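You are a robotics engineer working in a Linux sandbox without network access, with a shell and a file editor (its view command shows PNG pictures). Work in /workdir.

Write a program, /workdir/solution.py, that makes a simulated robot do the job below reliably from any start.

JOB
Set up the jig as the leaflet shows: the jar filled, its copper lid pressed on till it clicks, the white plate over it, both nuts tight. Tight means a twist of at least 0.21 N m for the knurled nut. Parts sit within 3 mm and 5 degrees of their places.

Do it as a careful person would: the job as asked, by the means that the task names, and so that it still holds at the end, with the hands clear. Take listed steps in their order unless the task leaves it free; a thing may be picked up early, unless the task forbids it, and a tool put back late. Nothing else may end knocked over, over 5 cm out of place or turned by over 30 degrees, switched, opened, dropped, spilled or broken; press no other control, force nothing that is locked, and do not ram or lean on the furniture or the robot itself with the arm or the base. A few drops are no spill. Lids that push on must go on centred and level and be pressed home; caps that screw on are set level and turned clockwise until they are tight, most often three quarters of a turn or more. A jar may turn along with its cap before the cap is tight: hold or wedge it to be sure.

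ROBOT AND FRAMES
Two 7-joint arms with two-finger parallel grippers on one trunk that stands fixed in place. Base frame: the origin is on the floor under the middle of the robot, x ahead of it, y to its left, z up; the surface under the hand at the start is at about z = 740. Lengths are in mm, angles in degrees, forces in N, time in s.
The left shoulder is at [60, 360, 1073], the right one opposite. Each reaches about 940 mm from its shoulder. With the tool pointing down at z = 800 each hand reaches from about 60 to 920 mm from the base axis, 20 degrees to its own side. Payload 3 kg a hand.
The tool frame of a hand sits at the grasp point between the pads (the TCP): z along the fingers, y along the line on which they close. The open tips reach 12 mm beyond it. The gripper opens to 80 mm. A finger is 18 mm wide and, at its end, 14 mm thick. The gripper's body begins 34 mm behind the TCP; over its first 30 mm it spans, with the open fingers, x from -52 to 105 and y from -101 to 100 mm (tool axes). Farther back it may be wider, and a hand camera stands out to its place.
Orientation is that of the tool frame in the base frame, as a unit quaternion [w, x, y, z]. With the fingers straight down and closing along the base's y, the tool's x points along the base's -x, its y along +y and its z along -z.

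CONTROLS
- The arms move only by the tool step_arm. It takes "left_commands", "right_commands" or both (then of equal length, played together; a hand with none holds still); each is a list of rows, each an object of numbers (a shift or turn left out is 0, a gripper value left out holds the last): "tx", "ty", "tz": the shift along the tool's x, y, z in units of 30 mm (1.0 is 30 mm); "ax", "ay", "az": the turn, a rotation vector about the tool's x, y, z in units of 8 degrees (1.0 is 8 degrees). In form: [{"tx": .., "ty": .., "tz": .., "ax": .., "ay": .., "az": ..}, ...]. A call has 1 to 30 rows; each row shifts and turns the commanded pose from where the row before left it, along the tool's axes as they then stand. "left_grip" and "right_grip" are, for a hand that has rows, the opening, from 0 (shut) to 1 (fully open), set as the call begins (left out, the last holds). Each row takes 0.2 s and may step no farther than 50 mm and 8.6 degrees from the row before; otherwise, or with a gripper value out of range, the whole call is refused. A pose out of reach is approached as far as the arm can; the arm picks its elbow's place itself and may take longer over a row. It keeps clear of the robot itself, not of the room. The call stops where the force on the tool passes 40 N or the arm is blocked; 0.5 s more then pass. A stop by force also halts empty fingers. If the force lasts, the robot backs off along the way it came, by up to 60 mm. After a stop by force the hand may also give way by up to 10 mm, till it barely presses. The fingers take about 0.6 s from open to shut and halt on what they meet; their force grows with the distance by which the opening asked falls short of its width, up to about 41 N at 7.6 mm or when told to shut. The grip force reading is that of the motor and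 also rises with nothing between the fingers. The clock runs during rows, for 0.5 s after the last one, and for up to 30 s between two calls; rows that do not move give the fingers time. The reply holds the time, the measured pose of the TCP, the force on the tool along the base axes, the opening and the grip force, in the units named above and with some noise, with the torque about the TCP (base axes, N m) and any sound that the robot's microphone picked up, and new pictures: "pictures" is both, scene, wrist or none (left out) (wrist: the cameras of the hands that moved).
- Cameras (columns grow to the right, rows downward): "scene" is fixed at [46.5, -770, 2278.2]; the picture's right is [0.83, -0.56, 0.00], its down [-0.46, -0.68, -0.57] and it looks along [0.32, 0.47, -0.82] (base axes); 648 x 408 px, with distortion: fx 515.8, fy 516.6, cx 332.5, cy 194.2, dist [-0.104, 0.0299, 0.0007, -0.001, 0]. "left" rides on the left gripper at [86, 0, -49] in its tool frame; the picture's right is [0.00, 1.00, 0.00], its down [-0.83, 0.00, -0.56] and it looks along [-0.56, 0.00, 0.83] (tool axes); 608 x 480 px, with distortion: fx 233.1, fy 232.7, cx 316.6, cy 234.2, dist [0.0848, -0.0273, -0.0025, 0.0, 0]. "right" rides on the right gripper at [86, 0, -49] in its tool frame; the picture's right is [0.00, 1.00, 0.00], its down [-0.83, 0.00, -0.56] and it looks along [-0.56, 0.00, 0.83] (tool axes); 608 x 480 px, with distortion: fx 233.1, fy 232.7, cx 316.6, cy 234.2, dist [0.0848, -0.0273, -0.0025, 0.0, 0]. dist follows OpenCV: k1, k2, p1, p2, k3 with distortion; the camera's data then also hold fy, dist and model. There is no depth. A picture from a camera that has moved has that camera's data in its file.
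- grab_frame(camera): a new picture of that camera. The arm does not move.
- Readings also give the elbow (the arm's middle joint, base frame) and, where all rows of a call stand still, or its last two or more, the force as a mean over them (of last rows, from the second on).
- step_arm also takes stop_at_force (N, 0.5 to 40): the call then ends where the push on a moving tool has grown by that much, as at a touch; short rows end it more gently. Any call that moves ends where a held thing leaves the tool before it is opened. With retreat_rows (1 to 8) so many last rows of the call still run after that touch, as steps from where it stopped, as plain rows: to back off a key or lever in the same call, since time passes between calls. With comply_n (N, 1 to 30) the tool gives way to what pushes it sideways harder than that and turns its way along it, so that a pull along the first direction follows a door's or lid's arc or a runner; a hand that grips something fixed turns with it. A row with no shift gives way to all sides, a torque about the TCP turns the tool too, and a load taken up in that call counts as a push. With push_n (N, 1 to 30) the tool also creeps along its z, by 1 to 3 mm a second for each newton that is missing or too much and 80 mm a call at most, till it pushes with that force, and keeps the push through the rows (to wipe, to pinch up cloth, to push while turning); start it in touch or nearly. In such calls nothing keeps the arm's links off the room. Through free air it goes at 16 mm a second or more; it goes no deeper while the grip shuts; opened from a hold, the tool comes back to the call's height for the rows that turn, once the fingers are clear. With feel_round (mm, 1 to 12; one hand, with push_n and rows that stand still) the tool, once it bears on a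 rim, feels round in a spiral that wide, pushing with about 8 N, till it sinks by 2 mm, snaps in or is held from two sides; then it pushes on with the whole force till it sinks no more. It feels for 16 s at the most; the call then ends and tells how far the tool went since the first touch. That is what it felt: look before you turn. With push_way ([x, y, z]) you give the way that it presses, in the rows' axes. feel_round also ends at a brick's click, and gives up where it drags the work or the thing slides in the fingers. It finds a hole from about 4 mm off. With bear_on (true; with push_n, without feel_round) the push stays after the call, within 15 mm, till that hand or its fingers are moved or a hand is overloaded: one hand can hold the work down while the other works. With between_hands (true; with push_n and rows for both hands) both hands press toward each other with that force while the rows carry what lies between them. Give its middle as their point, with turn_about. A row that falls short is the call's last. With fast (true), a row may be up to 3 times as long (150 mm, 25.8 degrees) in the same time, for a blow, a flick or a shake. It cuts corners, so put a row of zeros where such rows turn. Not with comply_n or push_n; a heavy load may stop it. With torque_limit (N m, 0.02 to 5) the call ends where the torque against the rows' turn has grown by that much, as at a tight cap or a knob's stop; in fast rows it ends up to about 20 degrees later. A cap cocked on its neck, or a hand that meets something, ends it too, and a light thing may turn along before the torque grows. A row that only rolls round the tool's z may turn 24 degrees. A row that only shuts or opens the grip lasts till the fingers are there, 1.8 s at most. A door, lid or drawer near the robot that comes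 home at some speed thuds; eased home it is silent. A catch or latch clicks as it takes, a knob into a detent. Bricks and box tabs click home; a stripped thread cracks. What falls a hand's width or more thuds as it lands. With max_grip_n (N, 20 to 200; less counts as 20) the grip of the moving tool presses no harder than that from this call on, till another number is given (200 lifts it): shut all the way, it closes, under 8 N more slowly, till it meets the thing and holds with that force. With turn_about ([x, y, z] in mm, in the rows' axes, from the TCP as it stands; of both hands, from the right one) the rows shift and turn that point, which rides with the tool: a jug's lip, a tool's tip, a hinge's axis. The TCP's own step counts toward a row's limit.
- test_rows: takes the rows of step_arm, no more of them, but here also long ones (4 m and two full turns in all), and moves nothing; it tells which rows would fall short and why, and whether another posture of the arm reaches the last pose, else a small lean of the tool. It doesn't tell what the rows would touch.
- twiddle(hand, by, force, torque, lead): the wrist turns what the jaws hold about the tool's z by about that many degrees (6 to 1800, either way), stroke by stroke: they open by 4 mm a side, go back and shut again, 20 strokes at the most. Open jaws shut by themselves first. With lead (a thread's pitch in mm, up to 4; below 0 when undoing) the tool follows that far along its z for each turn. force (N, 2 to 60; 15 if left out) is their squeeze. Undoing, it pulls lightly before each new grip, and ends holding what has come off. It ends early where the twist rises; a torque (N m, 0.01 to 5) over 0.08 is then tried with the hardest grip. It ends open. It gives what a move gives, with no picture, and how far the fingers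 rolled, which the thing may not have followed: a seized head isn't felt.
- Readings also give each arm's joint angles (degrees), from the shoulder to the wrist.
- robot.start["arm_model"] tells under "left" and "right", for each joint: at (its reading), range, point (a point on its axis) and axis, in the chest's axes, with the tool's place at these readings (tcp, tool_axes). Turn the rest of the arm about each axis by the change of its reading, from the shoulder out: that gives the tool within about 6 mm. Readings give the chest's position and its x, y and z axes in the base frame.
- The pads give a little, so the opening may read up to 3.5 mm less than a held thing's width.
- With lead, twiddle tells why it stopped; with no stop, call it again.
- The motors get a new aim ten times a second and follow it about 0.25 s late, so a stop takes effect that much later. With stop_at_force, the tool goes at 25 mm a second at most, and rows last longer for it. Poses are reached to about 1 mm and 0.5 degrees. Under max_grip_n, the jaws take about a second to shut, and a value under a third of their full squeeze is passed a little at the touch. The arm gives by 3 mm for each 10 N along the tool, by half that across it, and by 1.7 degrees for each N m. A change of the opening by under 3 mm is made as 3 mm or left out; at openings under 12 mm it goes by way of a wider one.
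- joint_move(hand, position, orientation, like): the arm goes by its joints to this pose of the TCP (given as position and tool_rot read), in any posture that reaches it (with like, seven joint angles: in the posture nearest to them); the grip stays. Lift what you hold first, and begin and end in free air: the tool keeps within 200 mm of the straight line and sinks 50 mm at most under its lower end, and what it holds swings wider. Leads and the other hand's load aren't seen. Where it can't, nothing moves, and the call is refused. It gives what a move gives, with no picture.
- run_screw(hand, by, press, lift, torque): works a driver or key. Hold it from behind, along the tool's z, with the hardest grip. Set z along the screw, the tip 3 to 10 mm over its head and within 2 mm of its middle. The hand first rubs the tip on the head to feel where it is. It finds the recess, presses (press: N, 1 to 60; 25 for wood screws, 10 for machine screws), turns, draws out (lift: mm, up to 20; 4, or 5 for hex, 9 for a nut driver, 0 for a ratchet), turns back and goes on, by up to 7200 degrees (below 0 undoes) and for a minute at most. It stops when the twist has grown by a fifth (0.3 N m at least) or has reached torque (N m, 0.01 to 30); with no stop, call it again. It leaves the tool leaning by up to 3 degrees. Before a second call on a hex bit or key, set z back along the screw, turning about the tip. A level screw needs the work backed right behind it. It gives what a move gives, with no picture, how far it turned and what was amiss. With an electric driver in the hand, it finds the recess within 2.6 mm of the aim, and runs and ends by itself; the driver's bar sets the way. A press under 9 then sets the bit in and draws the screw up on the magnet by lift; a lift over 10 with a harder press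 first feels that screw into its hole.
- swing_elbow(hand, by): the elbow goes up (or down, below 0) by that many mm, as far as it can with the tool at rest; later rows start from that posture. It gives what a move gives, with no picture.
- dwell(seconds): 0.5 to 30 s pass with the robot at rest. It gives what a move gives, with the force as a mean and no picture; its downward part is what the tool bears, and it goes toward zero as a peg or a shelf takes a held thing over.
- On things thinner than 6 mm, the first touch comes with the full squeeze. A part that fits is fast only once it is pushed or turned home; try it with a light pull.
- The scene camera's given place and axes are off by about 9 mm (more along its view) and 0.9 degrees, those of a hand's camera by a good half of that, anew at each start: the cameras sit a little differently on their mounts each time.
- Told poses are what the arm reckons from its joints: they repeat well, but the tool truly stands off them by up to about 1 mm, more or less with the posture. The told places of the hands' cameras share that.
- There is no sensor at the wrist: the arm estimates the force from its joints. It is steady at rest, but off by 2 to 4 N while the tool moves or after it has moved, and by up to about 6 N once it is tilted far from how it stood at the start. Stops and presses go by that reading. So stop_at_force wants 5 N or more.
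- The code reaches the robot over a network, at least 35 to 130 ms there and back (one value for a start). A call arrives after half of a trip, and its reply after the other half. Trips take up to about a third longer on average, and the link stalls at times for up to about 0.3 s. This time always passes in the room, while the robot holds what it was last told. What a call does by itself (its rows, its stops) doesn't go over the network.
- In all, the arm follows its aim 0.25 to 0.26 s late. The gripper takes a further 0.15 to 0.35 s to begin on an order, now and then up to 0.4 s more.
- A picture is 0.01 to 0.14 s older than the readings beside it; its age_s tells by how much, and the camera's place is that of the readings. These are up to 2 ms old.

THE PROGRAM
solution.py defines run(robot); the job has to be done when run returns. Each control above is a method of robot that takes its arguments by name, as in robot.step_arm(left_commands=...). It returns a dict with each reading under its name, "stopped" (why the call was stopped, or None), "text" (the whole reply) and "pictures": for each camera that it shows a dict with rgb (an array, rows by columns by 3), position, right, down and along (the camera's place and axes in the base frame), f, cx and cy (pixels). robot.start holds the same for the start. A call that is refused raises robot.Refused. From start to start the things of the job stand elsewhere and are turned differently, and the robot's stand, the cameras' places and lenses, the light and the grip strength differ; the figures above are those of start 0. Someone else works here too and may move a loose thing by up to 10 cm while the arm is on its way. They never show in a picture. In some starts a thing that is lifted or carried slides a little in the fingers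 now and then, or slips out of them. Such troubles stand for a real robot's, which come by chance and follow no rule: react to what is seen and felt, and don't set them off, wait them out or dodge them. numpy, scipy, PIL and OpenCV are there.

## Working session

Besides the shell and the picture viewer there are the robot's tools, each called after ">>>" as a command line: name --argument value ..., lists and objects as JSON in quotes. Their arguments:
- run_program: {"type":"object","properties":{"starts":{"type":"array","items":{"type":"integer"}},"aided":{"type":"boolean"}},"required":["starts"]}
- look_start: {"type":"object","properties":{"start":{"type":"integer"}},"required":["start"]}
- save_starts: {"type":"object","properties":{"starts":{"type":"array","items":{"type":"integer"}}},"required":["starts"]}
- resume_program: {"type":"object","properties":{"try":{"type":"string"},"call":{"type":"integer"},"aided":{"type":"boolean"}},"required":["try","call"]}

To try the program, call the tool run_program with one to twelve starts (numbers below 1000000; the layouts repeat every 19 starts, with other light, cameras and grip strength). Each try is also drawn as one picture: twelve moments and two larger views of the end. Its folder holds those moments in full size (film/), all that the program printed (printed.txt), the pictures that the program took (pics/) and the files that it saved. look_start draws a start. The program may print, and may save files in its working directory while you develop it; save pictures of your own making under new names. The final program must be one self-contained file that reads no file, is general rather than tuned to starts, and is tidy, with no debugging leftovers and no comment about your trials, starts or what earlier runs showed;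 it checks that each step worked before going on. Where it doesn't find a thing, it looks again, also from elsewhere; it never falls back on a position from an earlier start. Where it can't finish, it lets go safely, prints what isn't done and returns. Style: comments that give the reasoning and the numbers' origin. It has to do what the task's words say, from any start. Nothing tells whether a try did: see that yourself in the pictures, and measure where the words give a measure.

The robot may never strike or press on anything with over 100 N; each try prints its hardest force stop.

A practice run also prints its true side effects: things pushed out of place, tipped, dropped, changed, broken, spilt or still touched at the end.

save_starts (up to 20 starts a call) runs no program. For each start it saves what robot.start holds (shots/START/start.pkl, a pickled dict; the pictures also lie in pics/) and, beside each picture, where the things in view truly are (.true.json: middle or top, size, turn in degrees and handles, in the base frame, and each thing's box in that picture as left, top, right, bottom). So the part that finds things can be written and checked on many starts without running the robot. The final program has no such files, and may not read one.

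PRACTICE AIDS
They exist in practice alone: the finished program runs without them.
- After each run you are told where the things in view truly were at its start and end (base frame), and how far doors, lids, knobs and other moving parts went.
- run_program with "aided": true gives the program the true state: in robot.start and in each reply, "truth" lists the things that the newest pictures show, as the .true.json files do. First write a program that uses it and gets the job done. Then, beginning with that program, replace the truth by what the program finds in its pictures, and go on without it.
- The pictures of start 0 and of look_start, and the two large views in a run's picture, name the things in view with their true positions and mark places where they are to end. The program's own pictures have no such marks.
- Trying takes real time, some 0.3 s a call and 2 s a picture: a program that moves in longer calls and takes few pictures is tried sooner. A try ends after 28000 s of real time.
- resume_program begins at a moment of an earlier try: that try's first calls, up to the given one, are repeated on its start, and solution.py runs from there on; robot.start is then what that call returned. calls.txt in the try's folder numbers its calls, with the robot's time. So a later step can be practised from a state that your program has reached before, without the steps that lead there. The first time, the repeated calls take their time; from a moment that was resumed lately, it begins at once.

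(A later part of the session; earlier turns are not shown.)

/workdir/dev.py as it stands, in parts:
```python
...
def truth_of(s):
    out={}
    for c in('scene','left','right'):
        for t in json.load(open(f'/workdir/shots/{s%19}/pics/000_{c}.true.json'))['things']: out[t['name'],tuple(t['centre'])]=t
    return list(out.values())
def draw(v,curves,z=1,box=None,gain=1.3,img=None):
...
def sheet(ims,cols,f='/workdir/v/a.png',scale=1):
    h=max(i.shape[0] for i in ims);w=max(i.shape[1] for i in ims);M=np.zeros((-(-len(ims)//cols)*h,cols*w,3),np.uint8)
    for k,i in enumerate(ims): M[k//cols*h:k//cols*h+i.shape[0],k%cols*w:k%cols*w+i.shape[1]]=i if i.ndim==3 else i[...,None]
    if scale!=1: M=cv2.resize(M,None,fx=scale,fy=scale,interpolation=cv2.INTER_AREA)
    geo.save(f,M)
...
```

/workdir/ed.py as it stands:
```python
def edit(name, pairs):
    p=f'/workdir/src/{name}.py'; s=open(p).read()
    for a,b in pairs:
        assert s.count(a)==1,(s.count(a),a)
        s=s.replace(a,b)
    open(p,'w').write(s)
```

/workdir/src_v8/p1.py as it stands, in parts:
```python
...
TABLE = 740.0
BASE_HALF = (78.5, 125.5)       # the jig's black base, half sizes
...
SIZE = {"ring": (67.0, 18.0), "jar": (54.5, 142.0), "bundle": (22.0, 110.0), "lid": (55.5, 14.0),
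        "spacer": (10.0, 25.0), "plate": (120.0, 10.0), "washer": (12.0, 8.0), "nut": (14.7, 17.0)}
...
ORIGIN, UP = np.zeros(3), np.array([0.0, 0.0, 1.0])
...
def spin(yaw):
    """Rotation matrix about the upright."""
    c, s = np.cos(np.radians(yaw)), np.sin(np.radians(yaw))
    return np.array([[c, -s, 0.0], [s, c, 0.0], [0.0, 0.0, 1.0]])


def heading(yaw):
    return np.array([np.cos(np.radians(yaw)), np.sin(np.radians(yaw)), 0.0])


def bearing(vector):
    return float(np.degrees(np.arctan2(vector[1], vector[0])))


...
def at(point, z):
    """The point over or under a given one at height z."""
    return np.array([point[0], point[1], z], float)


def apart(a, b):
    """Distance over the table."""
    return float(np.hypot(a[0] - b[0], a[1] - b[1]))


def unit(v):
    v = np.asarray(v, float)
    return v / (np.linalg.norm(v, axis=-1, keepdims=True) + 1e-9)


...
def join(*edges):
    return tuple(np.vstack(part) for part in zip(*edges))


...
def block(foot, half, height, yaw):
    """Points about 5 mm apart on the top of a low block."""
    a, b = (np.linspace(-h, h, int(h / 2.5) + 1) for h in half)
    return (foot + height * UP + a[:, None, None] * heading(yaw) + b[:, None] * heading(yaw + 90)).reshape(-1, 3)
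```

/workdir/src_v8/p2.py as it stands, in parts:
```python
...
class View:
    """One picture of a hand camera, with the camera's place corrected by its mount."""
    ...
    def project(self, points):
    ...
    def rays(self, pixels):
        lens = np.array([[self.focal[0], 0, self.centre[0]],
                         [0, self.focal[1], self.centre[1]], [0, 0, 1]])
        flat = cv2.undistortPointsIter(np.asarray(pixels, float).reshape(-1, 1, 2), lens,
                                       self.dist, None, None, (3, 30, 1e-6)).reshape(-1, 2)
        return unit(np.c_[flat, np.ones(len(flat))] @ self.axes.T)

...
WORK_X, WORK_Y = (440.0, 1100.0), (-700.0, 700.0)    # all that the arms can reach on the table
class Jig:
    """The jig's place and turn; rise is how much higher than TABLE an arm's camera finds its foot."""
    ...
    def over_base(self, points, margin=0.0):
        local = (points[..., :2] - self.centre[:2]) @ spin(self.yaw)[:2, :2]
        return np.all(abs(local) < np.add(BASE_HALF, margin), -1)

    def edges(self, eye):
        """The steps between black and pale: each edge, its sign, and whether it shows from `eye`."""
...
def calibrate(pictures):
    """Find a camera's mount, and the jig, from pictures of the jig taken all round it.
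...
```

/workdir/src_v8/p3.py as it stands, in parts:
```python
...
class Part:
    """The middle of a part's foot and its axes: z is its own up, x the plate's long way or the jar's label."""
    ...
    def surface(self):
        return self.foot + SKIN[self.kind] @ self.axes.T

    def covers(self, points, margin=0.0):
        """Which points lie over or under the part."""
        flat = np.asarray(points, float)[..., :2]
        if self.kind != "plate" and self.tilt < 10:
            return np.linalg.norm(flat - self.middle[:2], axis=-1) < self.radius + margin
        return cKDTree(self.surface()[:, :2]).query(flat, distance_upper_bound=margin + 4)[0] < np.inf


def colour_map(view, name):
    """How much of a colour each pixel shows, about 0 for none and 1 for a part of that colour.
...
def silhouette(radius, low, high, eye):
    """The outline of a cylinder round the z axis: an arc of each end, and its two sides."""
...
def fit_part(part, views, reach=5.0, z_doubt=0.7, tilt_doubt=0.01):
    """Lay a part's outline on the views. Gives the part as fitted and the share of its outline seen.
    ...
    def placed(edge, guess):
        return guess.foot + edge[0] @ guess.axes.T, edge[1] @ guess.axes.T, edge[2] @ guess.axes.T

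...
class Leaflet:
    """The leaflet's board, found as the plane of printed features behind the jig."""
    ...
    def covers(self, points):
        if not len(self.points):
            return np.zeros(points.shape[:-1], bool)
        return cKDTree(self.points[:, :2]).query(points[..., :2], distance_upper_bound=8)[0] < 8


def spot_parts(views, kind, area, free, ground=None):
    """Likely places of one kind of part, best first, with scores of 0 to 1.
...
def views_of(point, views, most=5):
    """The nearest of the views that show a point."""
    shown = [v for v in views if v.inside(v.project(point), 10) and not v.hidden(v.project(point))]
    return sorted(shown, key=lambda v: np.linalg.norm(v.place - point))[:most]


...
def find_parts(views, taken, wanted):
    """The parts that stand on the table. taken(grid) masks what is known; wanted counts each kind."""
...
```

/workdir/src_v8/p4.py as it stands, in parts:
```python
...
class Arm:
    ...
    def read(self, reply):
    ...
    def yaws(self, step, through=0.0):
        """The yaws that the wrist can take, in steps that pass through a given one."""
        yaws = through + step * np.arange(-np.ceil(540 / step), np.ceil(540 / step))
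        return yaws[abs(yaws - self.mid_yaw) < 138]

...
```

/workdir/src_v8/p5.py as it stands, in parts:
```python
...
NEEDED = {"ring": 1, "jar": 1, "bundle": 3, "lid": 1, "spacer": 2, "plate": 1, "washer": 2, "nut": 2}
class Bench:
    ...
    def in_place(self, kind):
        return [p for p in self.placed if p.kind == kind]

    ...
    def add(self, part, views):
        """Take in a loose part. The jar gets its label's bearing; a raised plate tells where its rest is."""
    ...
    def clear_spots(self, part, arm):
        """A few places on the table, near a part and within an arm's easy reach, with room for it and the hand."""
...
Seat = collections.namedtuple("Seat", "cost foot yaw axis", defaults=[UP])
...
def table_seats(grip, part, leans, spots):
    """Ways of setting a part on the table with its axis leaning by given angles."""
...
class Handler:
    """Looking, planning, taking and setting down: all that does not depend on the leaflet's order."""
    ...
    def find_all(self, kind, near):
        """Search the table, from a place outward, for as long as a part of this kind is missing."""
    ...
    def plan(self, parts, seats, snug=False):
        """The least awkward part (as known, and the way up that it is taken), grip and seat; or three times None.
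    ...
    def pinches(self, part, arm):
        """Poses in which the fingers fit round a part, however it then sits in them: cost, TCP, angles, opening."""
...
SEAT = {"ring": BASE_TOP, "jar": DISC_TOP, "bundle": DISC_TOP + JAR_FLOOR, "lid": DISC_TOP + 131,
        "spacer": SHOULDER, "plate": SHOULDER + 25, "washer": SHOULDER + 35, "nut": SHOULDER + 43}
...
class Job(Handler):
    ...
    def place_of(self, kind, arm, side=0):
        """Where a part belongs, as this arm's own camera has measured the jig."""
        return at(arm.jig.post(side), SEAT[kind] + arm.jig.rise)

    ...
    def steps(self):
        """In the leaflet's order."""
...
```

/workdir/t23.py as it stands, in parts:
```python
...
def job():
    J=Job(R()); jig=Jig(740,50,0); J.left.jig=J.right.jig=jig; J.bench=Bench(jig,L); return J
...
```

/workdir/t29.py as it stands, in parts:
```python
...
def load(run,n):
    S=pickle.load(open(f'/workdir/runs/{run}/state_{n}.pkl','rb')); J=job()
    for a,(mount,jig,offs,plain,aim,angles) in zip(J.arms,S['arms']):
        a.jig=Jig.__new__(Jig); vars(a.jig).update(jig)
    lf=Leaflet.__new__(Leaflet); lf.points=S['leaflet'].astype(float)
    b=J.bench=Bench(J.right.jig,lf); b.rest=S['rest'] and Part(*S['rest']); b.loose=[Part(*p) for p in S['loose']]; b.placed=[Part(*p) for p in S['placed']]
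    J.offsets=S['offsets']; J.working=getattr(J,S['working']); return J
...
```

```bash
cd /workdir && cat dev.py | head -70; ls runs/057_start54/pics | head -8; cat runs/057_start54/pics/$(ls runs/057_start54/pics | grep json | sed -n 4p); ls runs/057_start55/pics | grep png | tail -12; sed -n 1,75p src/p2.py
```

```text
import glob,json,sys,pickle,time
src=''.join(open(f).read() for f in sorted(glob.glob('/workdir/src/p*.py')))
open('/workdir/v/_all.py','w').write(src)
exec(compile(src,'/workdir/v/_all.py','exec'))
import geo
np.set_printoptions(suppress=True,linewidth=200,precision=2)
def pics(run,h): return [geo.load(f) for f in sorted(glob.glob(f'/workdir/runs/{run}/pics/*_{h}.png')) if '/000_' not in f]
def truth_of(s):
    out={}
    for c in('scene','left','right'):
        for t in json.load(open(f'/workdir/shots/{s%19}/pics/000_{c}.true.json'))['things']: out[t['name'],tuple(t['centre'])]=t
    return list(out.values())
def draw(v,curves,z=1,box=None,gain=1.3,img=None):
    im=np.clip((v.picture['rgb'].astype(np.float32) if img is None else img)*gain,0,255).astype(np.uint8)
    if box is None: box=(0,0,im.shape[1],im.shape[0])
    x0,y0,x1,y1=[int(a) for a in box]
    im=cv2.warpAffine(im,np.array([[z,0,-x0*z],[0,z,-y0*z]],float),((x1-x0)*z,(y1-y0)*z),flags=cv2.INTER_CUBIC)
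    for P in curves:
        for u in (v.project(P) if P.shape[1]==3 else P):
            if np.all(np.abs(u)<1e4): cv2.circle(im,(int(round((u[0]-x0)*z)),int(round((u[1]-y0)*z))),1 if z>1 else 0,(255,0,0) if P.shape[1]==3 else (0,255,0),-1)
    return im[::-1,::-1].copy()
def sheet(ims,cols,f='/workdir/v/a.png',scale=1):
    h=max(i.shape[0] for i in ims);w=max(i.shape[1] for i in ims);M=np.zeros((-(-len(ims)//cols)*h,cols*w,3),np.uint8)
    for k,i in enumerate(ims): M[k//cols*h:k//cols*h+i.shape[0],k%cols*w:k%cols*w+i.shape[1]]=i if i.ndim==3 else i[...,None]
    if scale!=1: M=cv2.resize(M,None,fx=scale,fy=scale,interpolation=cv2.INTER_AREA)
    geo.save(f,M)
def shots(run):
    off=dict(left=[],right=[]);out={};fs=sorted([f for f in glob.glob(f'/workdir/runs/{run}/pics/*.png') if '/000_' not in f],key=lambda f:int(f.split('/')[-1].split('_')[0]))
    for s,f in zip(json.load(open(f'/workdir/runs/{run}/shots.json')),fs):
        p=geo.load(f);off[s['hand']].append(np.array(p['position'])-s['pos']-np.array(s['axes'])@CAMERA_IN_TOOL);p['position']=np.array(p['position'])-np.median(off[s['hand']],0)
        v=View(p,np.array(s['mount']),s['width']);v.s=s;v.tcp=np.array(s['pos']);v.tool=np.array(s['axes']);out[s['n']]=v
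    return out
def plain(run, like):
    """views of a run without logs; mounts from a dev run of the same start"""
    L=shots(like); out={}; M={}
    for s,f in zip(json.load(open(f'/workdir/runs/{like}/shots.json')),sorted([f for f in glob.glob(f'/workdir/runs/{like}/pics/*.png') if '/000_' not in f],key=lambda f:int(f.split('/')[-1].split('_')[0]))):
        M[s['hand']]=(np.array(s['mount']),L[s['n']].told_place-geo.load(f)['position'] if s['n']<60 else M[s['hand']][1])
    for f in glob.glob(f'/workdir/runs/{run}/pics/*.png'):
        n,h=f.split('/')[-1][:-4].split('_')
        if n=='000': continue
        p=geo.load(f); p['position']=p['position']+M[h][1]; v=out[int(n)]=View(p,M[h][0]); v.hand=h
    return dict(sorted(out.items()))
000_left.json
000_left.png
000_right.json
000_right.png
000_scene.json
000_scene.png
003_left.json
003_left.png
{"position": [496.5, 89.2, 1139.7], "right": [0.0008, 1.0, 0.0015], "down": [0.8271, -0.0015, 0.562], "along": [0.562, 0.0009, -0.8271], "f": 233.1, "cx": 316.6, "cy": 234.2, "fy": 232.7, "dist": [0.0848, -0.0273, -0.0025, 0.0, 0], "model": "radial", "age_s": 0.042}510_right.png
518_right.png
527_right.png
529_right.png
563_right.png
565_right.png
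567_right.png
569_right.png
605_left.png
607_left.png
609_left.png
611_left.png


# ---------------------------------------------------------------------------
# Pictures
# ---------------------------------------------------------------------------
class View:
    """One picture of a hand camera, with the camera's place corrected by its mount."""

    def __init__(self, picture, mount=np.zeros(6), opening=80.0):
        self.picture, self.opening = picture, opening
        self.told_place = np.array(picture["position"], float)
        told = np.array([picture["right"], picture["down"], picture["along"]], float).T
        self.told_axes = Rotation.from_matrix(told).as_matrix()
        self.focal = np.array([picture["f"], picture.get("fy", picture["f"])])
        self.centre = np.array([picture["cx"], picture["cy"]])
        self.dist = np.array(picture.get("dist", np.zeros(5)), float)
        self.grey = picture["rgb"].mean(2, dtype=np.float32)
        self.maps = {}
        self.set_mount(mount)

    def set_mount(self, mount):
        """mount: the shift (mm) and the turn (degrees) of the camera, in its own axes."""
        self.place = self.told_place + self.told_axes @ mount[:3]
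        self.axes = self.told_axes @ turn(mount[3:])
        self.mount, self.fingers = mount, None

    def project(self, points):
        c = (np.asarray(points, float) - self.place) @ self.axes
        depth = np.maximum(c[..., 2], 1.0)
        x, y = c[..., 0] / depth, c[..., 1] / depth
        k1, k2, p1, p2, k3 = self.dist
        r2 = np.minimum(x * x + y * y, 3.2)     # the lens model folds back beyond the corners
        gain = 1 + r2 * (k1 + r2 * (k2 + r2 * k3))
        u = x * gain + 2 * p1 * x * y + p2 * (r2 + 2 * x * x)
        v = y * gain + p1 * (r2 + 2 * y * y) + 2 * p2 * x * y
        return np.stack([u, v], -1) * self.focal + self.centre

    def rays(self, pixels):
        lens = np.array([[self.focal[0], 0, self.centre[0]],
                         [0, self.focal[1], self.centre[1]], [0, 0, 1]])
        flat = cv2.undistortPointsIter(np.asarray(pixels, float).reshape(-1, 1, 2), lens,
                                       self.dist, None, None, (3, 30, 1e-6)).reshape(-1, 2)
        return unit(np.c_[flat, np.ones(len(flat))] @ self.axes.T)

    def inside(self, pixels, margin=4):
        rows, columns = self.grey.shape
        u, v = pixels[..., 0], pixels[..., 1]
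        return (u > margin) & (v > margin) & (u < columns - 1 - margin) & (v < rows - 1 - margin)

    def hidden(self, pixels):
        """Which pixels the hand's own fingers fill."""
        if self.fingers is None:
            self.fingers = np.zeros(self.grey.shape, np.uint8)
            own = in_tool_frame(self.picture, self.picture["rgb"][:1, :1], self.mount)
            for side, boxes in itertools.product((1, -1), FINGER_OUTLINE):
                corners = [(x, side * (self.opening / 2 + y), z) for (z, inner, outer) in boxes
                           for x in (-11.5, 11.5) for y in (inner, outer)]
                cv2.fillConvexPoly(self.fingers, cv2.convexHull(own.project(corners).astype(np.int32)), 1)
            self.fingers[-25:] = 1      # the edge of the gripper's body
        rows, columns = self.grey.shape
        return self.fingers[np.clip(pixels[..., 1], 0, rows - 1).astype(int),
                            np.clip(pixels[..., 0], 0, columns - 1).astype(int)] > 0

    def shows(self, pixels):
        return self.inside(pixels) & ~self.hidden(pixels)


# A finger's tip and its slanting root: (tool z, inner and outer side past half the opening).
FINGER_OUTLINE = (((10, -1, 15), (-8, -1, 15)), ((-7, 5, 18), (-30, 12, 34)), ((-28, 12, 34), (-45, 12, 50)))


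def sample(image, pixels):
    return map_coordinates(image, [pixels[..., 1], pixels[..., 0]], order=1, mode="nearest")
```

```bash
cd /workdir && cat > t45.py <<'EOF'
from dev import *
run=sys.argv[1]
fs=sorted([f for f in glob.glob(f'runs/{run}/pics/*.png') if '/000_' not in f],key=lambda f:int(f.split('/')[-1].split('_')[0]))
first=[f for f in fs[:18]]
views=[];M={};facing=[]
for h in('left','right'):
    P=[geo.load(f) for f in first if h in f]
    M[h],jig,share=calibrate(P[:5]);print(h,M[h],jig.centre,share)
    own=[View(p,M[h]) for p in P];views+=own;facing+=own[:2]+own[-2:]
leaf=Leaflet(facing,jig);print(len(leaf.points),leaf.points.min(0),leaf.points.max(0))
parts=find_parts(views,lambda g:jig.over_base(g,1)|leaf.covers(g),NEEDED)
for p in parts: print(p)
free=lambda g:~(jig.over_base(g,1)|leaf.covers(g))
for s,g in spot_parts(views,'bundle',(WORK_X,WORK_Y),free):
    near=views_of(g.foot,views);p,sh=fit_part(g,near,7);print(round(s,2),g,len(near),p,round(sh,2))
pickle.dump((M,),open('v/m.pkl','wb'))
EOF
time python t45.py 057_start54; python - <<'EOF'
import sys; sys.path.insert(0,'/workdir')
from dev import *
ims=[np.clip(geo.load(f'/workdir/runs/057_start55/pics/{n}_right.png')['rgb'][::-1,::-1]*1.2,0,255).astype(np.uint8) for n in (563,565,567,569)]
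sheet(ims,2)
EOF
```

```text
left [ 1.83  3.7   0.21 -0.16  0.48 -0.41] [740.54  52.08   0.  ] 0.911849710982659
right [ 0.51  5.42  9.86  0.02  0.1  -0.18] [741.67  50.45   0.  ] 0.903179190751445
3864 [ 838.02 -253.16  740.  ] [1196.49  491.94 1023.89]
ring at (823, -191)
lid at (641, 257)
jar at (844, 283)
plate at (601, -252)
bundle at (703, 451)
bundle at (636, 384)
nut at (887, -315)
nut at (755, -333)
washer at (701, -290)
washer at (688, -361)
spacer at (567, -40)
0.57 bundle at (702, 448) 5 bundle at (703, 451) 0.59
0.54 bundle at (636, 384) 5 bundle at (636, 384) 0.58
0.2 bundle at (838, 418) 5 bundle at (842, 421) 0.13
0.19 bundle at (682, 416) 5 bundle at (682, 416) 0.09
0.18 bundle at (854, 460) 5 bundle at (851, 462) 0.07
0.16 bundle at (722, 480) 5 bundle at (723, 481) 0.06
real	0m14.890s
user	0m17.078s
sys	0m0.468s
```

View /workdir/v/a.png

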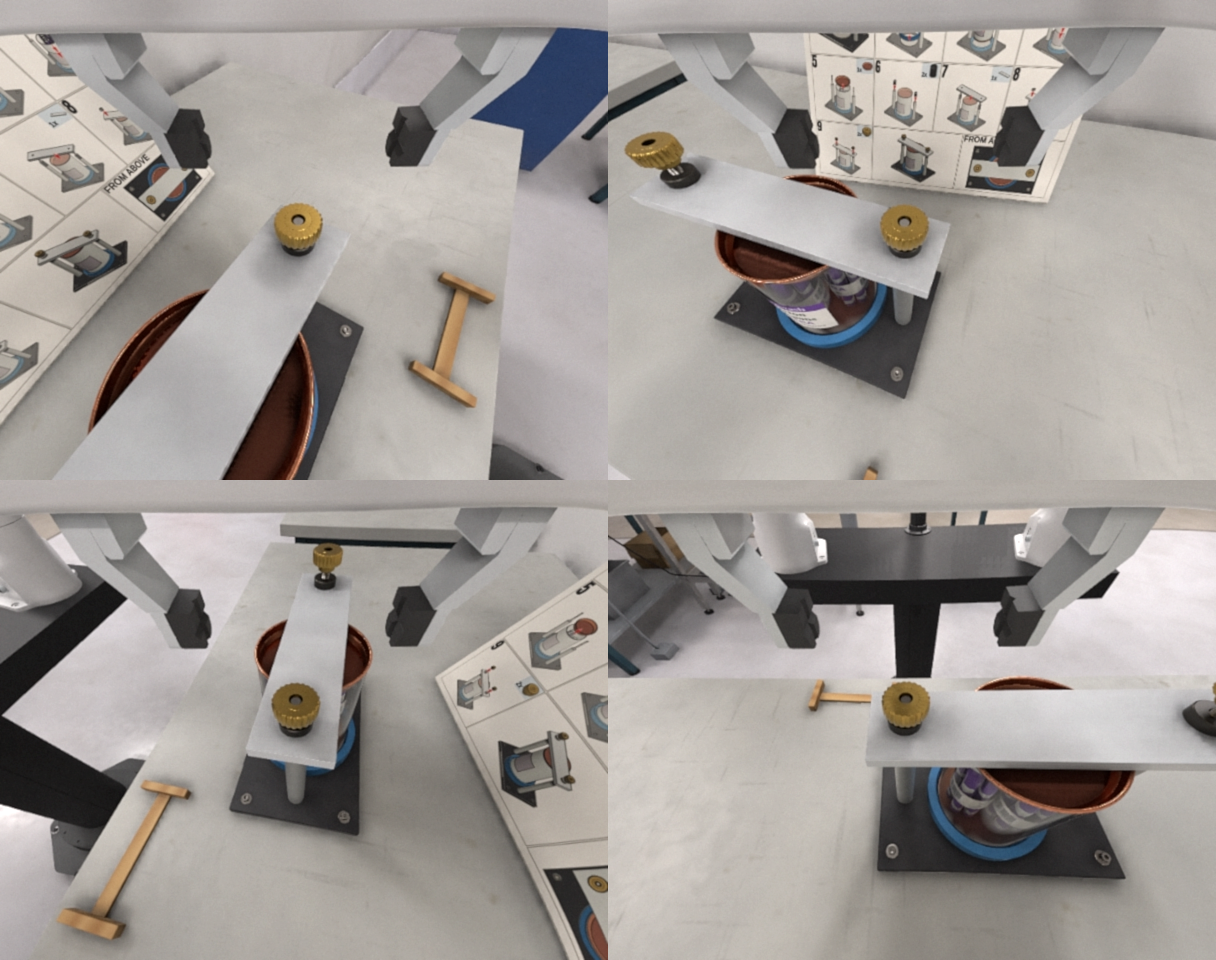

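```bash
cd /workdir && cat > t46.py <<'EOF'
from dev import *
import inspect
def pts(views,jig):
    sift, matcher = cv2.SIFT_create(contrastThreshold=0.02), cv2.BFMatcher()
    features, points = [], []
    for view in views:
        grey = np.clip(150 * colour_map(view, "bright"), 0, 255).astype(np.uint8)
        keys, looks = sift.detectAndCompute(grey, None)
        if len(keys) > 1:
            features.append((view.place, view.rays([k.pt for k in keys]), looks))
    for (p, rays_p, looks_p), (q, rays_q, looks_q) in itertools.combinations(features, 2):
        for best, second in matcher.knnMatch(looks_p, looks_q, k=2):
            a, b = rays_p[best.queryIdx], rays_q[best.trainIdx]
            if best.distance < 0.75 * second.distance and a @ b < 0.985:
                s, t = np.linalg.lstsq(np.c_[a, -b], q - p, rcond=None)[0]
                if s > 0 and np.linalg.norm(p + s * a - q - t * b) < 4:
                    points.append(p + s * a)
    return np.array(points)
import os
for run in sys.argv[1:]:
    fs=sorted([f for f in glob.glob(f'runs/{run}/pics/*.png') if '/000_' not in f],key=lambda f:int(f.split('/')[-1].split('_')[0]))[:18]
    views=[];M={};facing=[]
    for h in('left','right'):
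        P=[geo.load(f) for f in fs if h in f]
        M[h],jig,share=calibrate(P[:5])
        own=[View(p,M[h]) for p in P];views+=own;facing+=own[:2]+own[-2:]
    points=pts(facing,jig)
    pickle.dump((M,vars(jig),points,fs),open(f'v/leaf_{run}.pkl','wb'))
    points = points[(points[:, 2] > TABLE + 10) & (points[:, 0] > jig.centre[0]) & (points[:, 0] < 1300)]
    inliers=[];rng = np.random.default_rng(0)
    for _ in range(300):
        a, b, c = points[rng.choice(len(points), 3, replace=False)]
        normal = unit(np.cross(b - a, c - a))
        near = points[abs((points - a) @ normal) < 5]
        if np.hypot(*normal[:2]) > 0.6 and len(near) > len(inliers): inliers = near
    middle = inliers.mean(0); normal = np.linalg.svd(inliers - middle, full_matrices=False)[2][2]
    level = unit(np.cross(UP, normal)); level*=np.sign(level[1]); s=np.sort((inliers - middle) @ level)
    print(run,len(inliers),middle.round(),round(bearing(level)),s[:5].round(),s[-9:].round(),round(np.ptp(np.percentile(s,(1,99)))))
EOF
time (for r in runs/057_start* runs/050_start*; do echo ${r#runs/}; done | xargs -P 4 -n 4 python t46.py); nproc
```

```text
057_start51 530 [1034.   66.  854.] 73 [-184. -169. -169. -169. -168.] [222. 223. 226. 226. 227. 227. 227. 227. 227.] 394
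057_start52 434 [1022.  125.  857.] 81 [-222. -206. -204. -192. -189.] [166. 174. 181. 185. 208. 208. 209. 209. 217.] 389
057_start53 457 [1000.  118.  848.] 83 [-193. -187. -173. -169. -169.] [182. 189. 195. 199. 199. 199. 205. 206. 228.] 368
057_start54 550 [1040.  -24.  852.] 106 [-206. -205. -195. -195. -189.] [218. 220. 470. 477. 477. 486. 494. 494. 503.] 658
057_start55 740 [1042.    9.  858.] 100 [-201. -200. -192. -192. -191.] [197. 197. 197. 197. 197. 198. 205. 205. 207.] 377
057_start56 469 [998. -32. 845.] 97 [-204. -175. -173. -170. -170.] [207. 207. 207. 207. 207. 207. 208. 218. 218.] 373
050_start41 635 [1031.   46.  852.] 92 [-432. -196. -193. -189. -188.] [208. 208. 208. 208. 208. 208. 208. 208. 216.] 383
050_start42 783 [1023.  -78.  862.] 97 [-193. -169. -168. -168. -168.] [209. 210. 210. 217. 217. 218. 218. 219. 234.] 375
050_start43 669 [1013.  -19.  864.] 103 [-183. -175. -174. -174. -174.] [213. 213. 214. 214. 214. 214. 215. 222. 224.] 385
050_start44 655 [1029.   88.  852.] 72 [-454. -196. -191. -190. -190.] [213. 213. 213. 214. 214. 214. 214. 214. 214.] 402
050_start45 811 [1056.  -29.  860.] 103 [-199. -192. -192. -184. -184.] [204. 204. 204. 204. 205. 205. 214. 215. 223.] 376
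050_start46 679 [1045.  -39.  857.] 98 [-172. -172. -171. -163. -163.] [228. 228. 233. 234. 234. 235. 235. 237. 248.] 386
057_start47 701 [1000.  110.  860.] 84 [-193. -192. -191. -181. -180.] [189. 191. 192. 194. 195. 196. 199. 218. 218.] 367
057_start48 407 [1032.  118.  845.] 105 [-216. -213. -180. -180. -180.] [145. 148. 152. 155. 161. 167. 174. 174. 182.] 340
057_start49 505 [1026.  -36.  849.] 76 [-167. -167. -162. -161. -159.] [212. 215. 217. 219. 219. 219. 220. 224. 239.] 377
057_start50 516 [1043.  124.  860.] 104 [-200. -178. -178. -177. -174.] [157. 158. 170. 180. 189. 193. 194. 207. 222.] 350
2
real	1m15.904s
user	2m26.610s
sys	0m3.295s
```

```bash
cd /workdir && python - <<'EOF'
from ed import edit
edit('p3',[
("""        # The outermost print lies up to 30 mm inside the board's edges.
        s0, s1 = np.percentile((inliers - middle) @ level, (1, 99)) + (-35, 35)
""","""        # The print has no gap of 45 mm: what lies beyond one is a part that happens to stand in the same plane.
        along = np.sort((inliers - middle) @ level)
        printed = max(np.split(along, np.flatnonzero(np.diff(along) > 45) + 1), key=len)
        # The outermost print lies up to 30 mm inside the board's edges.
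        s0, s1 = np.percentile(printed, (1, 99)) + (-35, 35)
"""),
])
EOF
cat > t47.py <<'EOF'
from dev import *
for run in sys.argv[1:]:
    M,J,points,fs=pickle.load(open(f'v/leaf_{run}.pkl','rb')); jig=Jig.__new__(Jig); vars(jig).update(J)
    views=[];facing=[]
    for h in('left','right'):
        own=[View(geo.load(f),M[h]) for f in fs if h in f];views+=own;facing+=own[:2]+own[-2:]
    points = points[(points[:, 2] > TABLE + 10) & (points[:, 0] > jig.centre[0]) & (points[:, 0] < 1300)]
    leaf=Leaflet(facing,jig)
    P=leaf.points; mid=P.mean(0); n=np.linalg.svd(P-mid,full_matrices=False)[2][2]; lev=unit(np.cross(UP,n))
    s=np.sort((points[abs((points-mid)@n)<5]-mid)@lev); s=s[abs(s)<200]
    parts=find_parts(views,lambda g:jig.over_base(g,1)|leaf.covers(g),NEEDED)
    miss=[]
    for t in truth_of(int(run.split('start')[1])):
        if 'rest' not in t['name'] and t['name'].split()[-1] in NEEDED and min(apart(p.middle,t['centre']) for p in parts)>8: miss.append((t['name'],t['centre']))
    print(run,'width',round(np.ptp(P@lev)),'gap',round(np.diff(s).max()),len(parts),miss)
EOF
time (for r in runs/057_start* runs/050_start*; do echo ${r#runs/}; done | xargs -P 2 -n 8 python t47.py)
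```

```text
057_start55 width 448 gap 16 13 []
057_start56 width 448 gap 33 13 []
050_start41 width 448 gap 14 13 []
050_start42 width 448 gap 14 13 []
050_start43 width 456 gap 10 13 []
050_start44 width 472 gap 23 13 []
050_start45 width 448 gap 10 13 []
050_start46 width 456 gap 16 13 []
057_start47 width 440 gap 11 13 []
057_start48 width 408 gap 21 13 []
057_start49 width 448 gap 18 13 []
057_start50 width 424 gap 13 13 []
057_start51 width 464 gap 13 13 []
057_start52 width 464 gap 23 13 []
057_start53 width 440 gap 17 13 []
057_start54 width 464 gap 17 12 [('black spacer', [715.0, -91.0, 752.0])]
real	1m19.644s
user	2m29.382s
sys	0m7.426s
```

```bash
cd /workdir && sed -i 's/The print has no gap of 45 mm/The print has no gap of 60 mm/; s/np.diff(along) > 45/np.diff(along) > 60/' src/p3.py && cat > t48.py <<'EOF'
from dev import *
run=sys.argv[1]
M,J,points,fs=pickle.load(open(f'v/leaf_{run}.pkl','rb')); jig=Jig.__new__(Jig); vars(jig).update(J)
views=[]
for h in('left','right'):
    views+=[View(geo.load(f),M[h]) for f in fs if h in f]
free=lambda g:~(jig.over_base(g,1))
for k in ('spacer','washer'):
  for s,g in spot_parts(views,k,((520,860),(-450,50)),free):
    near=views_of(g.foot,views);p,sh=fit_part(g,near,7);print(round(s,2),g,len(near),p,round(sh,2))
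g=Part('spacer',(716,-91,740));ims=[]
for v in views_of(g.foot,views,8):
    u=v.project(g.middle);ims.append(draw(v,[join(*silhouette(10,0,25,v.place-g.foot))[0]+g.foot],4,(u[0]-35,u[1]-35,u[0]+35,u[1]+35)))
sheet(ims,4)
EOF
python t48.py 057_start54
```

```text
0.9 spacer at (568, -40) 5 spacer at (567, -40) 0.91
0.78 spacer at (700, -286) 5 spacer at (700, -290) 0.49
0.77 spacer at (688, -356) 5 spacer at (688, -359) 0.41
0.73 spacer at (718, -90) 5 spacer at (717, -90) 0.54
0.47 spacer at (662, -26) 5 spacer at (667, -27) 0.09
0.46 spacer at (662, 12) 5 spacer at (668, 10) 0.14
0.95 washer at (700, -288) 5 washer at (701, -290) 1.0
0.93 washer at (688, -360) 5 washer at (688, -361) 0.96
0.88 washer at (568, -40) 5 washer at (566, -42) 0.33
0.73 washer at (718, -90) 5 washer at (715, -90) 0.22
0.55 washer at (822, -34) 5 washer at (814, -34) 0.09
0.53 washer at (822, 48) 5 washer at (817, 47) 0.1
```

View /workdir/v/a.png

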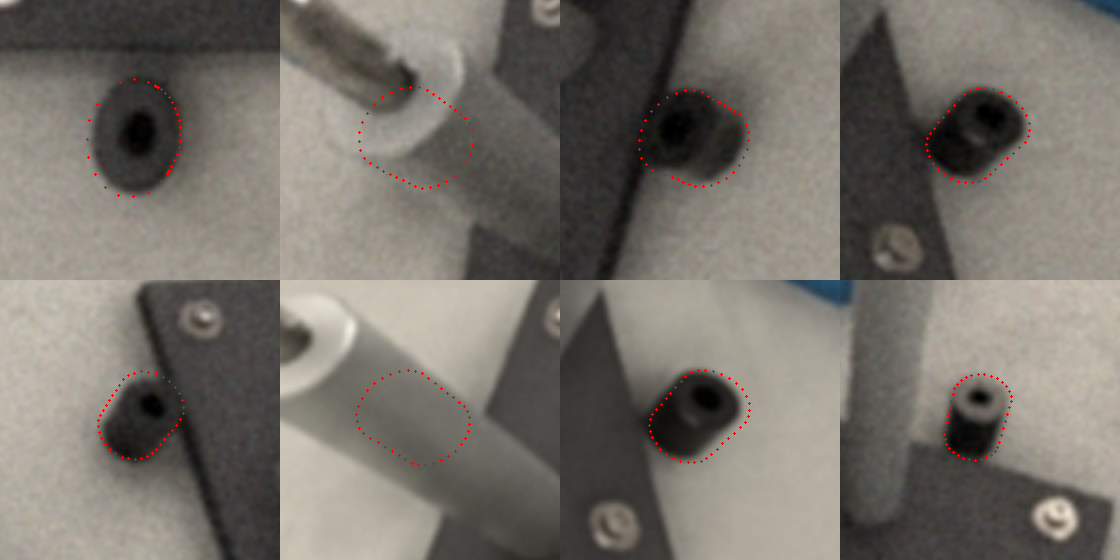

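```bash
cd /workdir && python - <<'EOF'
from ed import edit
edit('p5',[
("""            self.bench.add(part, views)

    def nearer""","""            self.bench.add(part, views)
        for kind in NEEDED:     # what is not known cannot be kept clear of, so search now for any that did not show
            self.find_all(kind, self.working.position)

    def nearer"""),
])
EOF
grep -l "plan(" t*.py exp/*.py 2>/dev/null; for f in $(grep -l "plan(" t*.py); do echo "== $f"; head -c 700 $f; done | head -90
python - <<'EOF'
import sys; sys.path.insert(0,'/workdir')
from dev import *
D={}
for s in range(19):
    T=truth_of(s); c=collections.Counter()
    for t in sorted(T,key=lambda t:t['centre'][0]):
        k=t['name'].split()[-1]; D.setdefault((k,c[k]),[]).append((*t['centre'][:2],t['yaw'])); c[k]+=1
for k,v in sorted(D.items()): print(k,len(v),np.min(v,0),np.max(v,0))
EOF
```

```text
t11.py
t30.py
== t11.py
from dev import *
import t23,dev
class Done(Exception): pass
for s in map(int,sys.argv[1:]):
    J=t23.job(); B=J.bench; J.working=J.left; J.offsets=dict(ring=np.zeros(3),jar=np.zeros(3))
    for t in truth_of(s):
        k=t['name'].split()[-1]
        if k in SIZE: B.loose.append(Part(k,at(t['centre'],t['foot_top_z'][0]),spin(t['yaw']+(270 if k=='jar' else 0))))
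        if k=='plate': B.rest=B.loose[-1]
    out=[]
    def fetch(kind,seats,snug=False):
        t0=time.time()
        parts=[p for p in B.loose if p.kind==kind]
        if not parts: out.append(f'{kind} ABSENT'); raise Done
        c,found,g,seat=J.plan(parts,seats,snug); t1=time.time()
        if not found: out.append(f'{kind}== t30.py
from t29 import *
J=load('040_start15',226); B=J.bench
p=[q for q in B.loose if q.kind=='spacer'][0]; print(p,p.axis,B.rest.foot,B.rest.yaw)
def tr(J,p):
  for arm in J.arms:
    t=time.time(); P=sorted(J.pinches(p,arm),key=lambda p:p[0]); print(arm.name,len(P),round(time.time()-t,1),[(round(c,1),t.round(),a,round(o)) for c,t,a,o in P[:2]])
tr(J,p)
# far lying bundle, all headings
J=load('040_start15',38); B=J.bench; B.loose=[]
print(B.leaflet.points.min(0),B.leaflet.points.max(0))
for xy in ((942,295),(900,-350)):
 for yaw in range(0,180,30):
    p=Part.about('bundle',np.array([*xy,762.]),spin(yaw)@turn([0,90,0])); B.loose=[p]
    spots={arm:B.clear_spots(p,arm) for arm in J.arms}
    r=[J.('bundle', 0) 19 [ 575.  373. -148.] [641. 460. -76.]
('bundle', 1) 19 [ 641.  376. -111.] [716. 466. -60.]
('bundle', 2) 19 [718. 361. -86.] [922. 457. -25.]
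('jar', 0) 19 [ 791.  234. -114.] [846. 288. -47.]
('lid', 0) 19 [ 598.  187. -126.] [680. 327. -61.]
('nut', 0) 19 [ 733. -349. -122.] [ 815. -196.  -55.]
('nut', 1) 19 [ 760. -362. -123.] [ 933. -261.  -77.]
('plate', 0) 19 [ 571. -278. -107.] [ 623. -127.  -79.]
('rest', 0) 18 [ 571. -278. -107.] [ 623. -127.  -79.]
('ring', 0) 19 [ 797. -205. -113.] [ 912. -141.  -70.]
('spacer', 0) 19 [ 557. -216. -120.] [755. -16. -69.]
('spacer', 1) 19 [ 617. -228. -123.] [795. -85. -58.]
('washer', 0) 19 [ 588. -370. -119.] [ 729. -174.  -58.]
('washer', 1) 19 [ 603. -376. -126.] [ 822. -190.  -60.]
```

```bash
cd /workdir && cat t11.py t23.py; python - <<'EOF'
import sys; sys.path.insert(0,'/workdir')
from dev import *
# smallest gaps between kinds in the 19 layouts, and to the base
G={}
for s in range(19):
    P=[Part(t['name'].split()[-1],at(t['centre'],740),spin(t['yaw'])) for t in truth_of(s) if t['name'].split()[-1] in SIZE]
    base=block(np.array([740,50,740.]),BASE_HALF,12,0)
    for i,a in enumerate(P):
        T=cKDTree(a.surface()[:,:2]); G.setdefault((a.kind,'base'),[]).append(T.query(base[:,:2])[0].min())
        for b in P[:i]: G.setdefault(tuple(sorted((a.kind,b.kind))),[]).append(T.query(b.surface()[:,:2])[0].min())
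for k,v in sorted(G.items()):
    if min(v)<60: print(k,np.sort(v)[:4].round())
EOF
```

```text
from dev import *
import t23,dev
class Done(Exception): pass
for s in map(int,sys.argv[1:]):
    J=t23.job(); B=J.bench; J.working=J.left; J.offsets=dict(ring=np.zeros(3),jar=np.zeros(3))
    for t in truth_of(s):
        k=t['name'].split()[-1]
        if k in SIZE: B.loose.append(Part(k,at(t['centre'],t['foot_top_z'][0]),spin(t['yaw']+(270 if k=='jar' else 0))))
        if k=='plate': B.rest=B.loose[-1]
    out=[]
    def fetch(kind,seats,snug=False):
        t0=time.time()
        parts=[p for p in B.loose if p.kind==kind]
        if not parts: out.append(f'{kind} ABSENT'); raise Done
        c,found,g,seat=J.plan(parts,seats,snug); t1=time.time()
        if not found: out.append(f'{kind} NONE {[str(p) for p in parts]}'); B.loose.remove(parts[0]); raise Done
        B.loose.remove(found[0]); a=g.arm; a.aim,a.angles=g.on(found[1])
        gap={'ring':16,'jar':28,'lid':24,'bundle':916-seat.foot[2]}.get(kind,STUD_TOP+14-seat.foot[2])
        pos,ax=g.pose(*seat[1:]); P,A=low_way(g,pos+gap*UP,tool_angles(ax,seat.yaw),B.cloud(),B.risk)
        foot=P+tool_axes(*A.T)@(-g.offset@g.stance); h=foot[:,2]-740
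        out.append(f"{kind[:3]}{'' if c<(33 if kind=='bundle' else 10) else '!c%.0f'%c}{a.name[0].upper()} n{len(P)} h{np.sum(h>60)} x{foot[:,0].min():.0f}-{foot[:,0].max():.0f}")
        B.placed.append(Part(kind,at(seat.foot,SEAT[kind]),spin(90))); raise Done
    J.fetch=fetch
    for st in J.steps():
        try:
            if st.kind: st.act(st.side)
        except Done: pass
    print(s,*out,sep='|',flush=True)
from dev import *
class R: start={f'{h}_{k}':v for h in('left','right') for k,v in {'tool_rot':[0,0,1,0],'position':[600,0,1100],'ft_force':[0,0,0],'wrist_torque':[0,0,0],'gripper_width':80,'joint angles':[0]*7}.items()}
class L: points=np.zeros((0,3))
def job():
    J=Job(R()); jig=Jig(740,50,0); J.left.jig=J.right.jig=jig; J.bench=Bench(jig,L); return J
if __name__=='__main__':
  J=job(); B=J.bench; B.placed+=[Part('jar',(740,50,756))]; arm=J.left
  obs=B.obstacles(B.jig.centre)
  for r in (24,27,30):
    row=[]
    for way in range(-90,91,10):
        best=(99,0)
        for lean in (0,10,-10,18,-18,25,-25,-32):
          for x in (-4,4):
            g=Grip(arm,'bundle',0,lean,(x-7*np.sin(np.radians(lean)),0,111))
            for yaw in np.concatenate([arm.yaws(180,way+d) for d in (0,6,-6,12,-12,20,-20)]):
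                for fall in range(0,min(best[0],44),2):
                    f,b=clearances(*g.pose(np.array([740,50,760+fall])+r*heading(way),yaw),44,obs)
                    if f>=0 and b>=4: best=(fall,lean); break
        row.append(f"{way}:{best[0]}({best[1]})")
    print(r,*row)
('bundle', 'bundle') [29. 32. 34. 34.]
('bundle', 'jar') [33. 41. 45. 55.]
('bundle', 'lid') [37. 39. 42. 47.]
('jar', 'base') [ 4.  9. 19. 23.]
('jar', 'lid') [41. 42. 45. 54.]
('lid', 'base') [1. 1. 3. 4.]
('nut', 'nut') [25. 35. 39. 49.]
('nut', 'ring') [24. 40. 45. 46.]
('nut', 'spacer') [28. 36. 38. 76.]
('nut', 'washer') [20. 26. 28. 29.]
('plate', 'base') [15. 19. 21. 26.]
('plate', 'spacer') [19. 23. 26. 27.]
('plate', 'washer') [17. 26. 27. 29.]
('ring', 'base') [ 1.  3. 10. 13.]
('ring', 'spacer') [31. 32. 38. 39.]
('ring', 'washer') [29. 34. 41. 58.]
('spacer', 'base') [1. 1. 2. 3.]
('spacer', 'spacer') [20. 28. 28. 28.]
('spacer', 'washer') [28. 41. 41. 42.]
('washer', 'washer') [24. 26. 28. 29.]
```

```bash
cd /workdir && cat > t49.py <<'EOF'
from dev import *
import t23
class Done(Exception): pass
D={}
for s in range(19):
    c=collections.Counter()
    for t in sorted(truth_of(s),key=lambda t:t['centre'][0]):
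        k=t['name'].split()[-1]
        if k in SIZE: D.setdefault((k,c[k]),[]).append((*t['centre'][:2],t['yaw'])); c[k]+=1
base=block(np.array([740,50,740.]),BASE_HALF,12,0)
def leaflet(rng):
    yaw=rng.uniform(-18,18); foot=np.array([rng.uniform(935,995),rng.uniform(-70,130),740]); lev=heading(yaw+90); rise=heading(yaw)*0.5+UP*0.866
    L=Leaflet.__new__(Leaflet); L.points=np.array([foot+s*lev+t*rise for s in np.arange(-228,229,8) for t in np.arange(0,330,8)]); return L
def gap(a,pts): return cKDTree(a.surface()[:,:2]).query(pts[:,:2])[0].min() if not np.any(a.covers(pts)) else -1
def layout(rng,moved):
    L=leaflet(rng); P=[]
    for key in sorted(D,key=lambda k:-SIZE[k[0]][0]):
        for n in range(500):
            x,y,yaw=np.array(D[key][rng.integers(19)])+rng.normal(0,(15,15,8)); k=key[0]
            p=Part(k,(x,y,754 if k=='plate' else 740),spin(yaw+(270 if k=='jar' else 0)))
            if x<936 and p.surface()[:,0].min()>525 and gap(p,base)>1 and gap(p,L.points)>8 and all(gap(p,q.surface())>(28 if k in('bundle','lid') else 18) for q in P): P.append(p); break
        else: return layout(rng,moved)
    m=None
    if moved:
        i=rng.choice([i for i,p in enumerate(P) if p.kind!='plate'])
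        for n in range(100):
            p=Part(P[i].kind,P[i].foot+rng.uniform(30,100)*heading(rng.uniform(0,360)),P[i].axes@spin(rng.uniform(-30,30)))
            if p.surface()[:,0].min()>525 and gap(p,base)>3 and gap(p,L.points)>8 and all(gap(p,q.surface())>8 for j,q in enumerate(P) if j!=i): P[i]=m=p; break
    return L,P,m
def setup(s):
    rng=np.random.default_rng(s); J=t23.job(); B=J.bench; J.working=J.left; J.offsets=dict(ring=np.zeros(3),jar=np.zeros(3))
    B.leaflet,B.loose,m=layout(rng,s%2); B.rest=[p for p in B.loose if p.kind=='plate'][0]
    return J,B,m
if __name__=='__main__':
  for s in map(int,sys.argv[1:]):
    J,B,m=setup(s); out=[]
    def fetch(kind,seats,snug=False):
        parts=[p for p in B.loose if p.kind==kind]
        found,g,seat=J.plan(parts,seats,snug)
        if not found:
            how='STUCK'
            for part in parts:
                spots={a:B.clear_spots(part,a) for a in J.arms}
                f,g,st=J.plan([part],lambda g,p:table_seats(g,p,(0,8,-8),spots[g.arm]))
                if f: how='relay'; break
            else:
                for part in parts:
                    if any(list(J.pinches(part,a)) for a in J.arms): how='pinch'; break
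            out.append(f'{how} {part}'+(' (moved)' if part is m else '')); B.loose.remove(part)
            B.placed.append(Part(kind,J.place_of(kind,J.left,side)+(28*heading(30+120*len(B.in_place(kind))) if kind=='bundle' else 0),spin(90))); raise Done
        B.loose.remove(found[0]); B.placed.append(Part(kind,at(seat.foot,SEAT[kind]),spin(90))); raise Done
    J.fetch=fetch
    for st in J.steps():
        side=st.side
        try:
            if st.kind: st.act(st.side)
        except Done: pass
    if out: print(s,*out,sep=' | ',flush=True)
EOF
(seq 0 79 | OMP_NUM_THREADS=1 OPENBLAS_NUM_THREADS=1 timeout 560 xargs -P 2 -n 40 python t49.py)
```

```text
(no output)
```

```bash
cd /workdir && pkill -f t49.py; sed -i 's/    if out: print(s,\*out/    print(s,*out/' t49.py && time OMP_NUM_THREADS=1 OPENBLAS_NUM_THREADS=1 timeout 200 python t49.py 100 101 103
```

```text
100
101
real	3m20.013s
user	3m2.938s
sys	0m16.446s
```

```bash
cd /workdir && cat > t50.py <<'EOF'
import time,cProfile,pstats,sys
t=time.time(); from t49 import *; print('import',time.time()-t)
for s in (100,101,103):
    t=time.time(); J,B,m=setup(s); print(s,'setup',round(time.time()-t,1),flush=True)
t=time.time(); J.plan([p for p in B.loose if p.kind=='ring'],lambda g, _: [Seat(0, J.place_of("ring", g.arm), yaw) for yaw in g.arm.yaws(7.5)]); print(time.time()-t)
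EOF
OMP_NUM_THREADS=1 timeout 150 python t50.py; uptime
```

```text
 01:09:17 up 17:50,  0 users,  load average: 0.87, 1.43, 1.32Traceback (most recent call last):
  File "/workdir/t50.py", line 2, in <module>
    t=time.time(); from t49 import *; print('import',time.time()-t)
                                                     ~~~~~~~~~~~^~
TypeError: unsupported operand type(s) for -: 'float' and 'dict'
```

```bash
cd /workdir && sed -i "s/^t=time.time(); from t49 import \*.*/from t49 import */" t50.py; OMP_NUM_THREADS=1 timeout 100 python t50.py
```

```text
100 setup 0.1
101 setup 0.1
103 setup 0.1
1.5261218547821045
```

```bash
cd /workdir && python - <<'EOF'
s=open('t49.py').read()
s=s.replace("        side=st.side\n","        side=st.side; t0=time.time()\n").replace("        except Done: pass\n","        except Done: pass\n        if time.time()-t0>8: print('   slow',s,st.name,round(time.time()-t0),flush=True)\n")
open('t49.py','w').write(s)
EOF
(OMP_NUM_THREADS=1 timeout 150 python t49.py 103 &  OMP_NUM_THREADS=1 timeout 150 python t49.py 100 101; wait)
```

```text
   slow 103 the right spacer 29
   slow 100 the right spacer 44
   slow 103 the left spacer 39
   slow 100 the left spacer 31
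103
100
   slow 101 the right spacer 21
   slow 101 the left spacer 16
101
```

```bash
cd /workdir && python - <<'EOF'
s=open('t49.py').read()
s=s.replace("class Done(Exception): pass\n","""class Done(Exception): pass
import inspect,textwrap,dev
exec(textwrap.dedent(inspect.getsource(Handler.plan)).replace("best = (cost + seat.cost + way,","best = (cost + seat.cost + way if part.kind == 'bundle' else -99,"),vars(dev)); Handler.plan=dev.plan
""").replace(">8: print",">40: print")
open('t49.py','w').write(s)
EOF
(seq 0 199 | OMP_NUM_THREADS=1 OPENBLAS_NUM_THREADS=1 timeout 500 xargs -P 2 -n 100 python t49.py) > v/stress.txt; wc -l v/stress.txt; grep "|\|slow" v/stress.txt
```

```text
53 v/stress.txt
```

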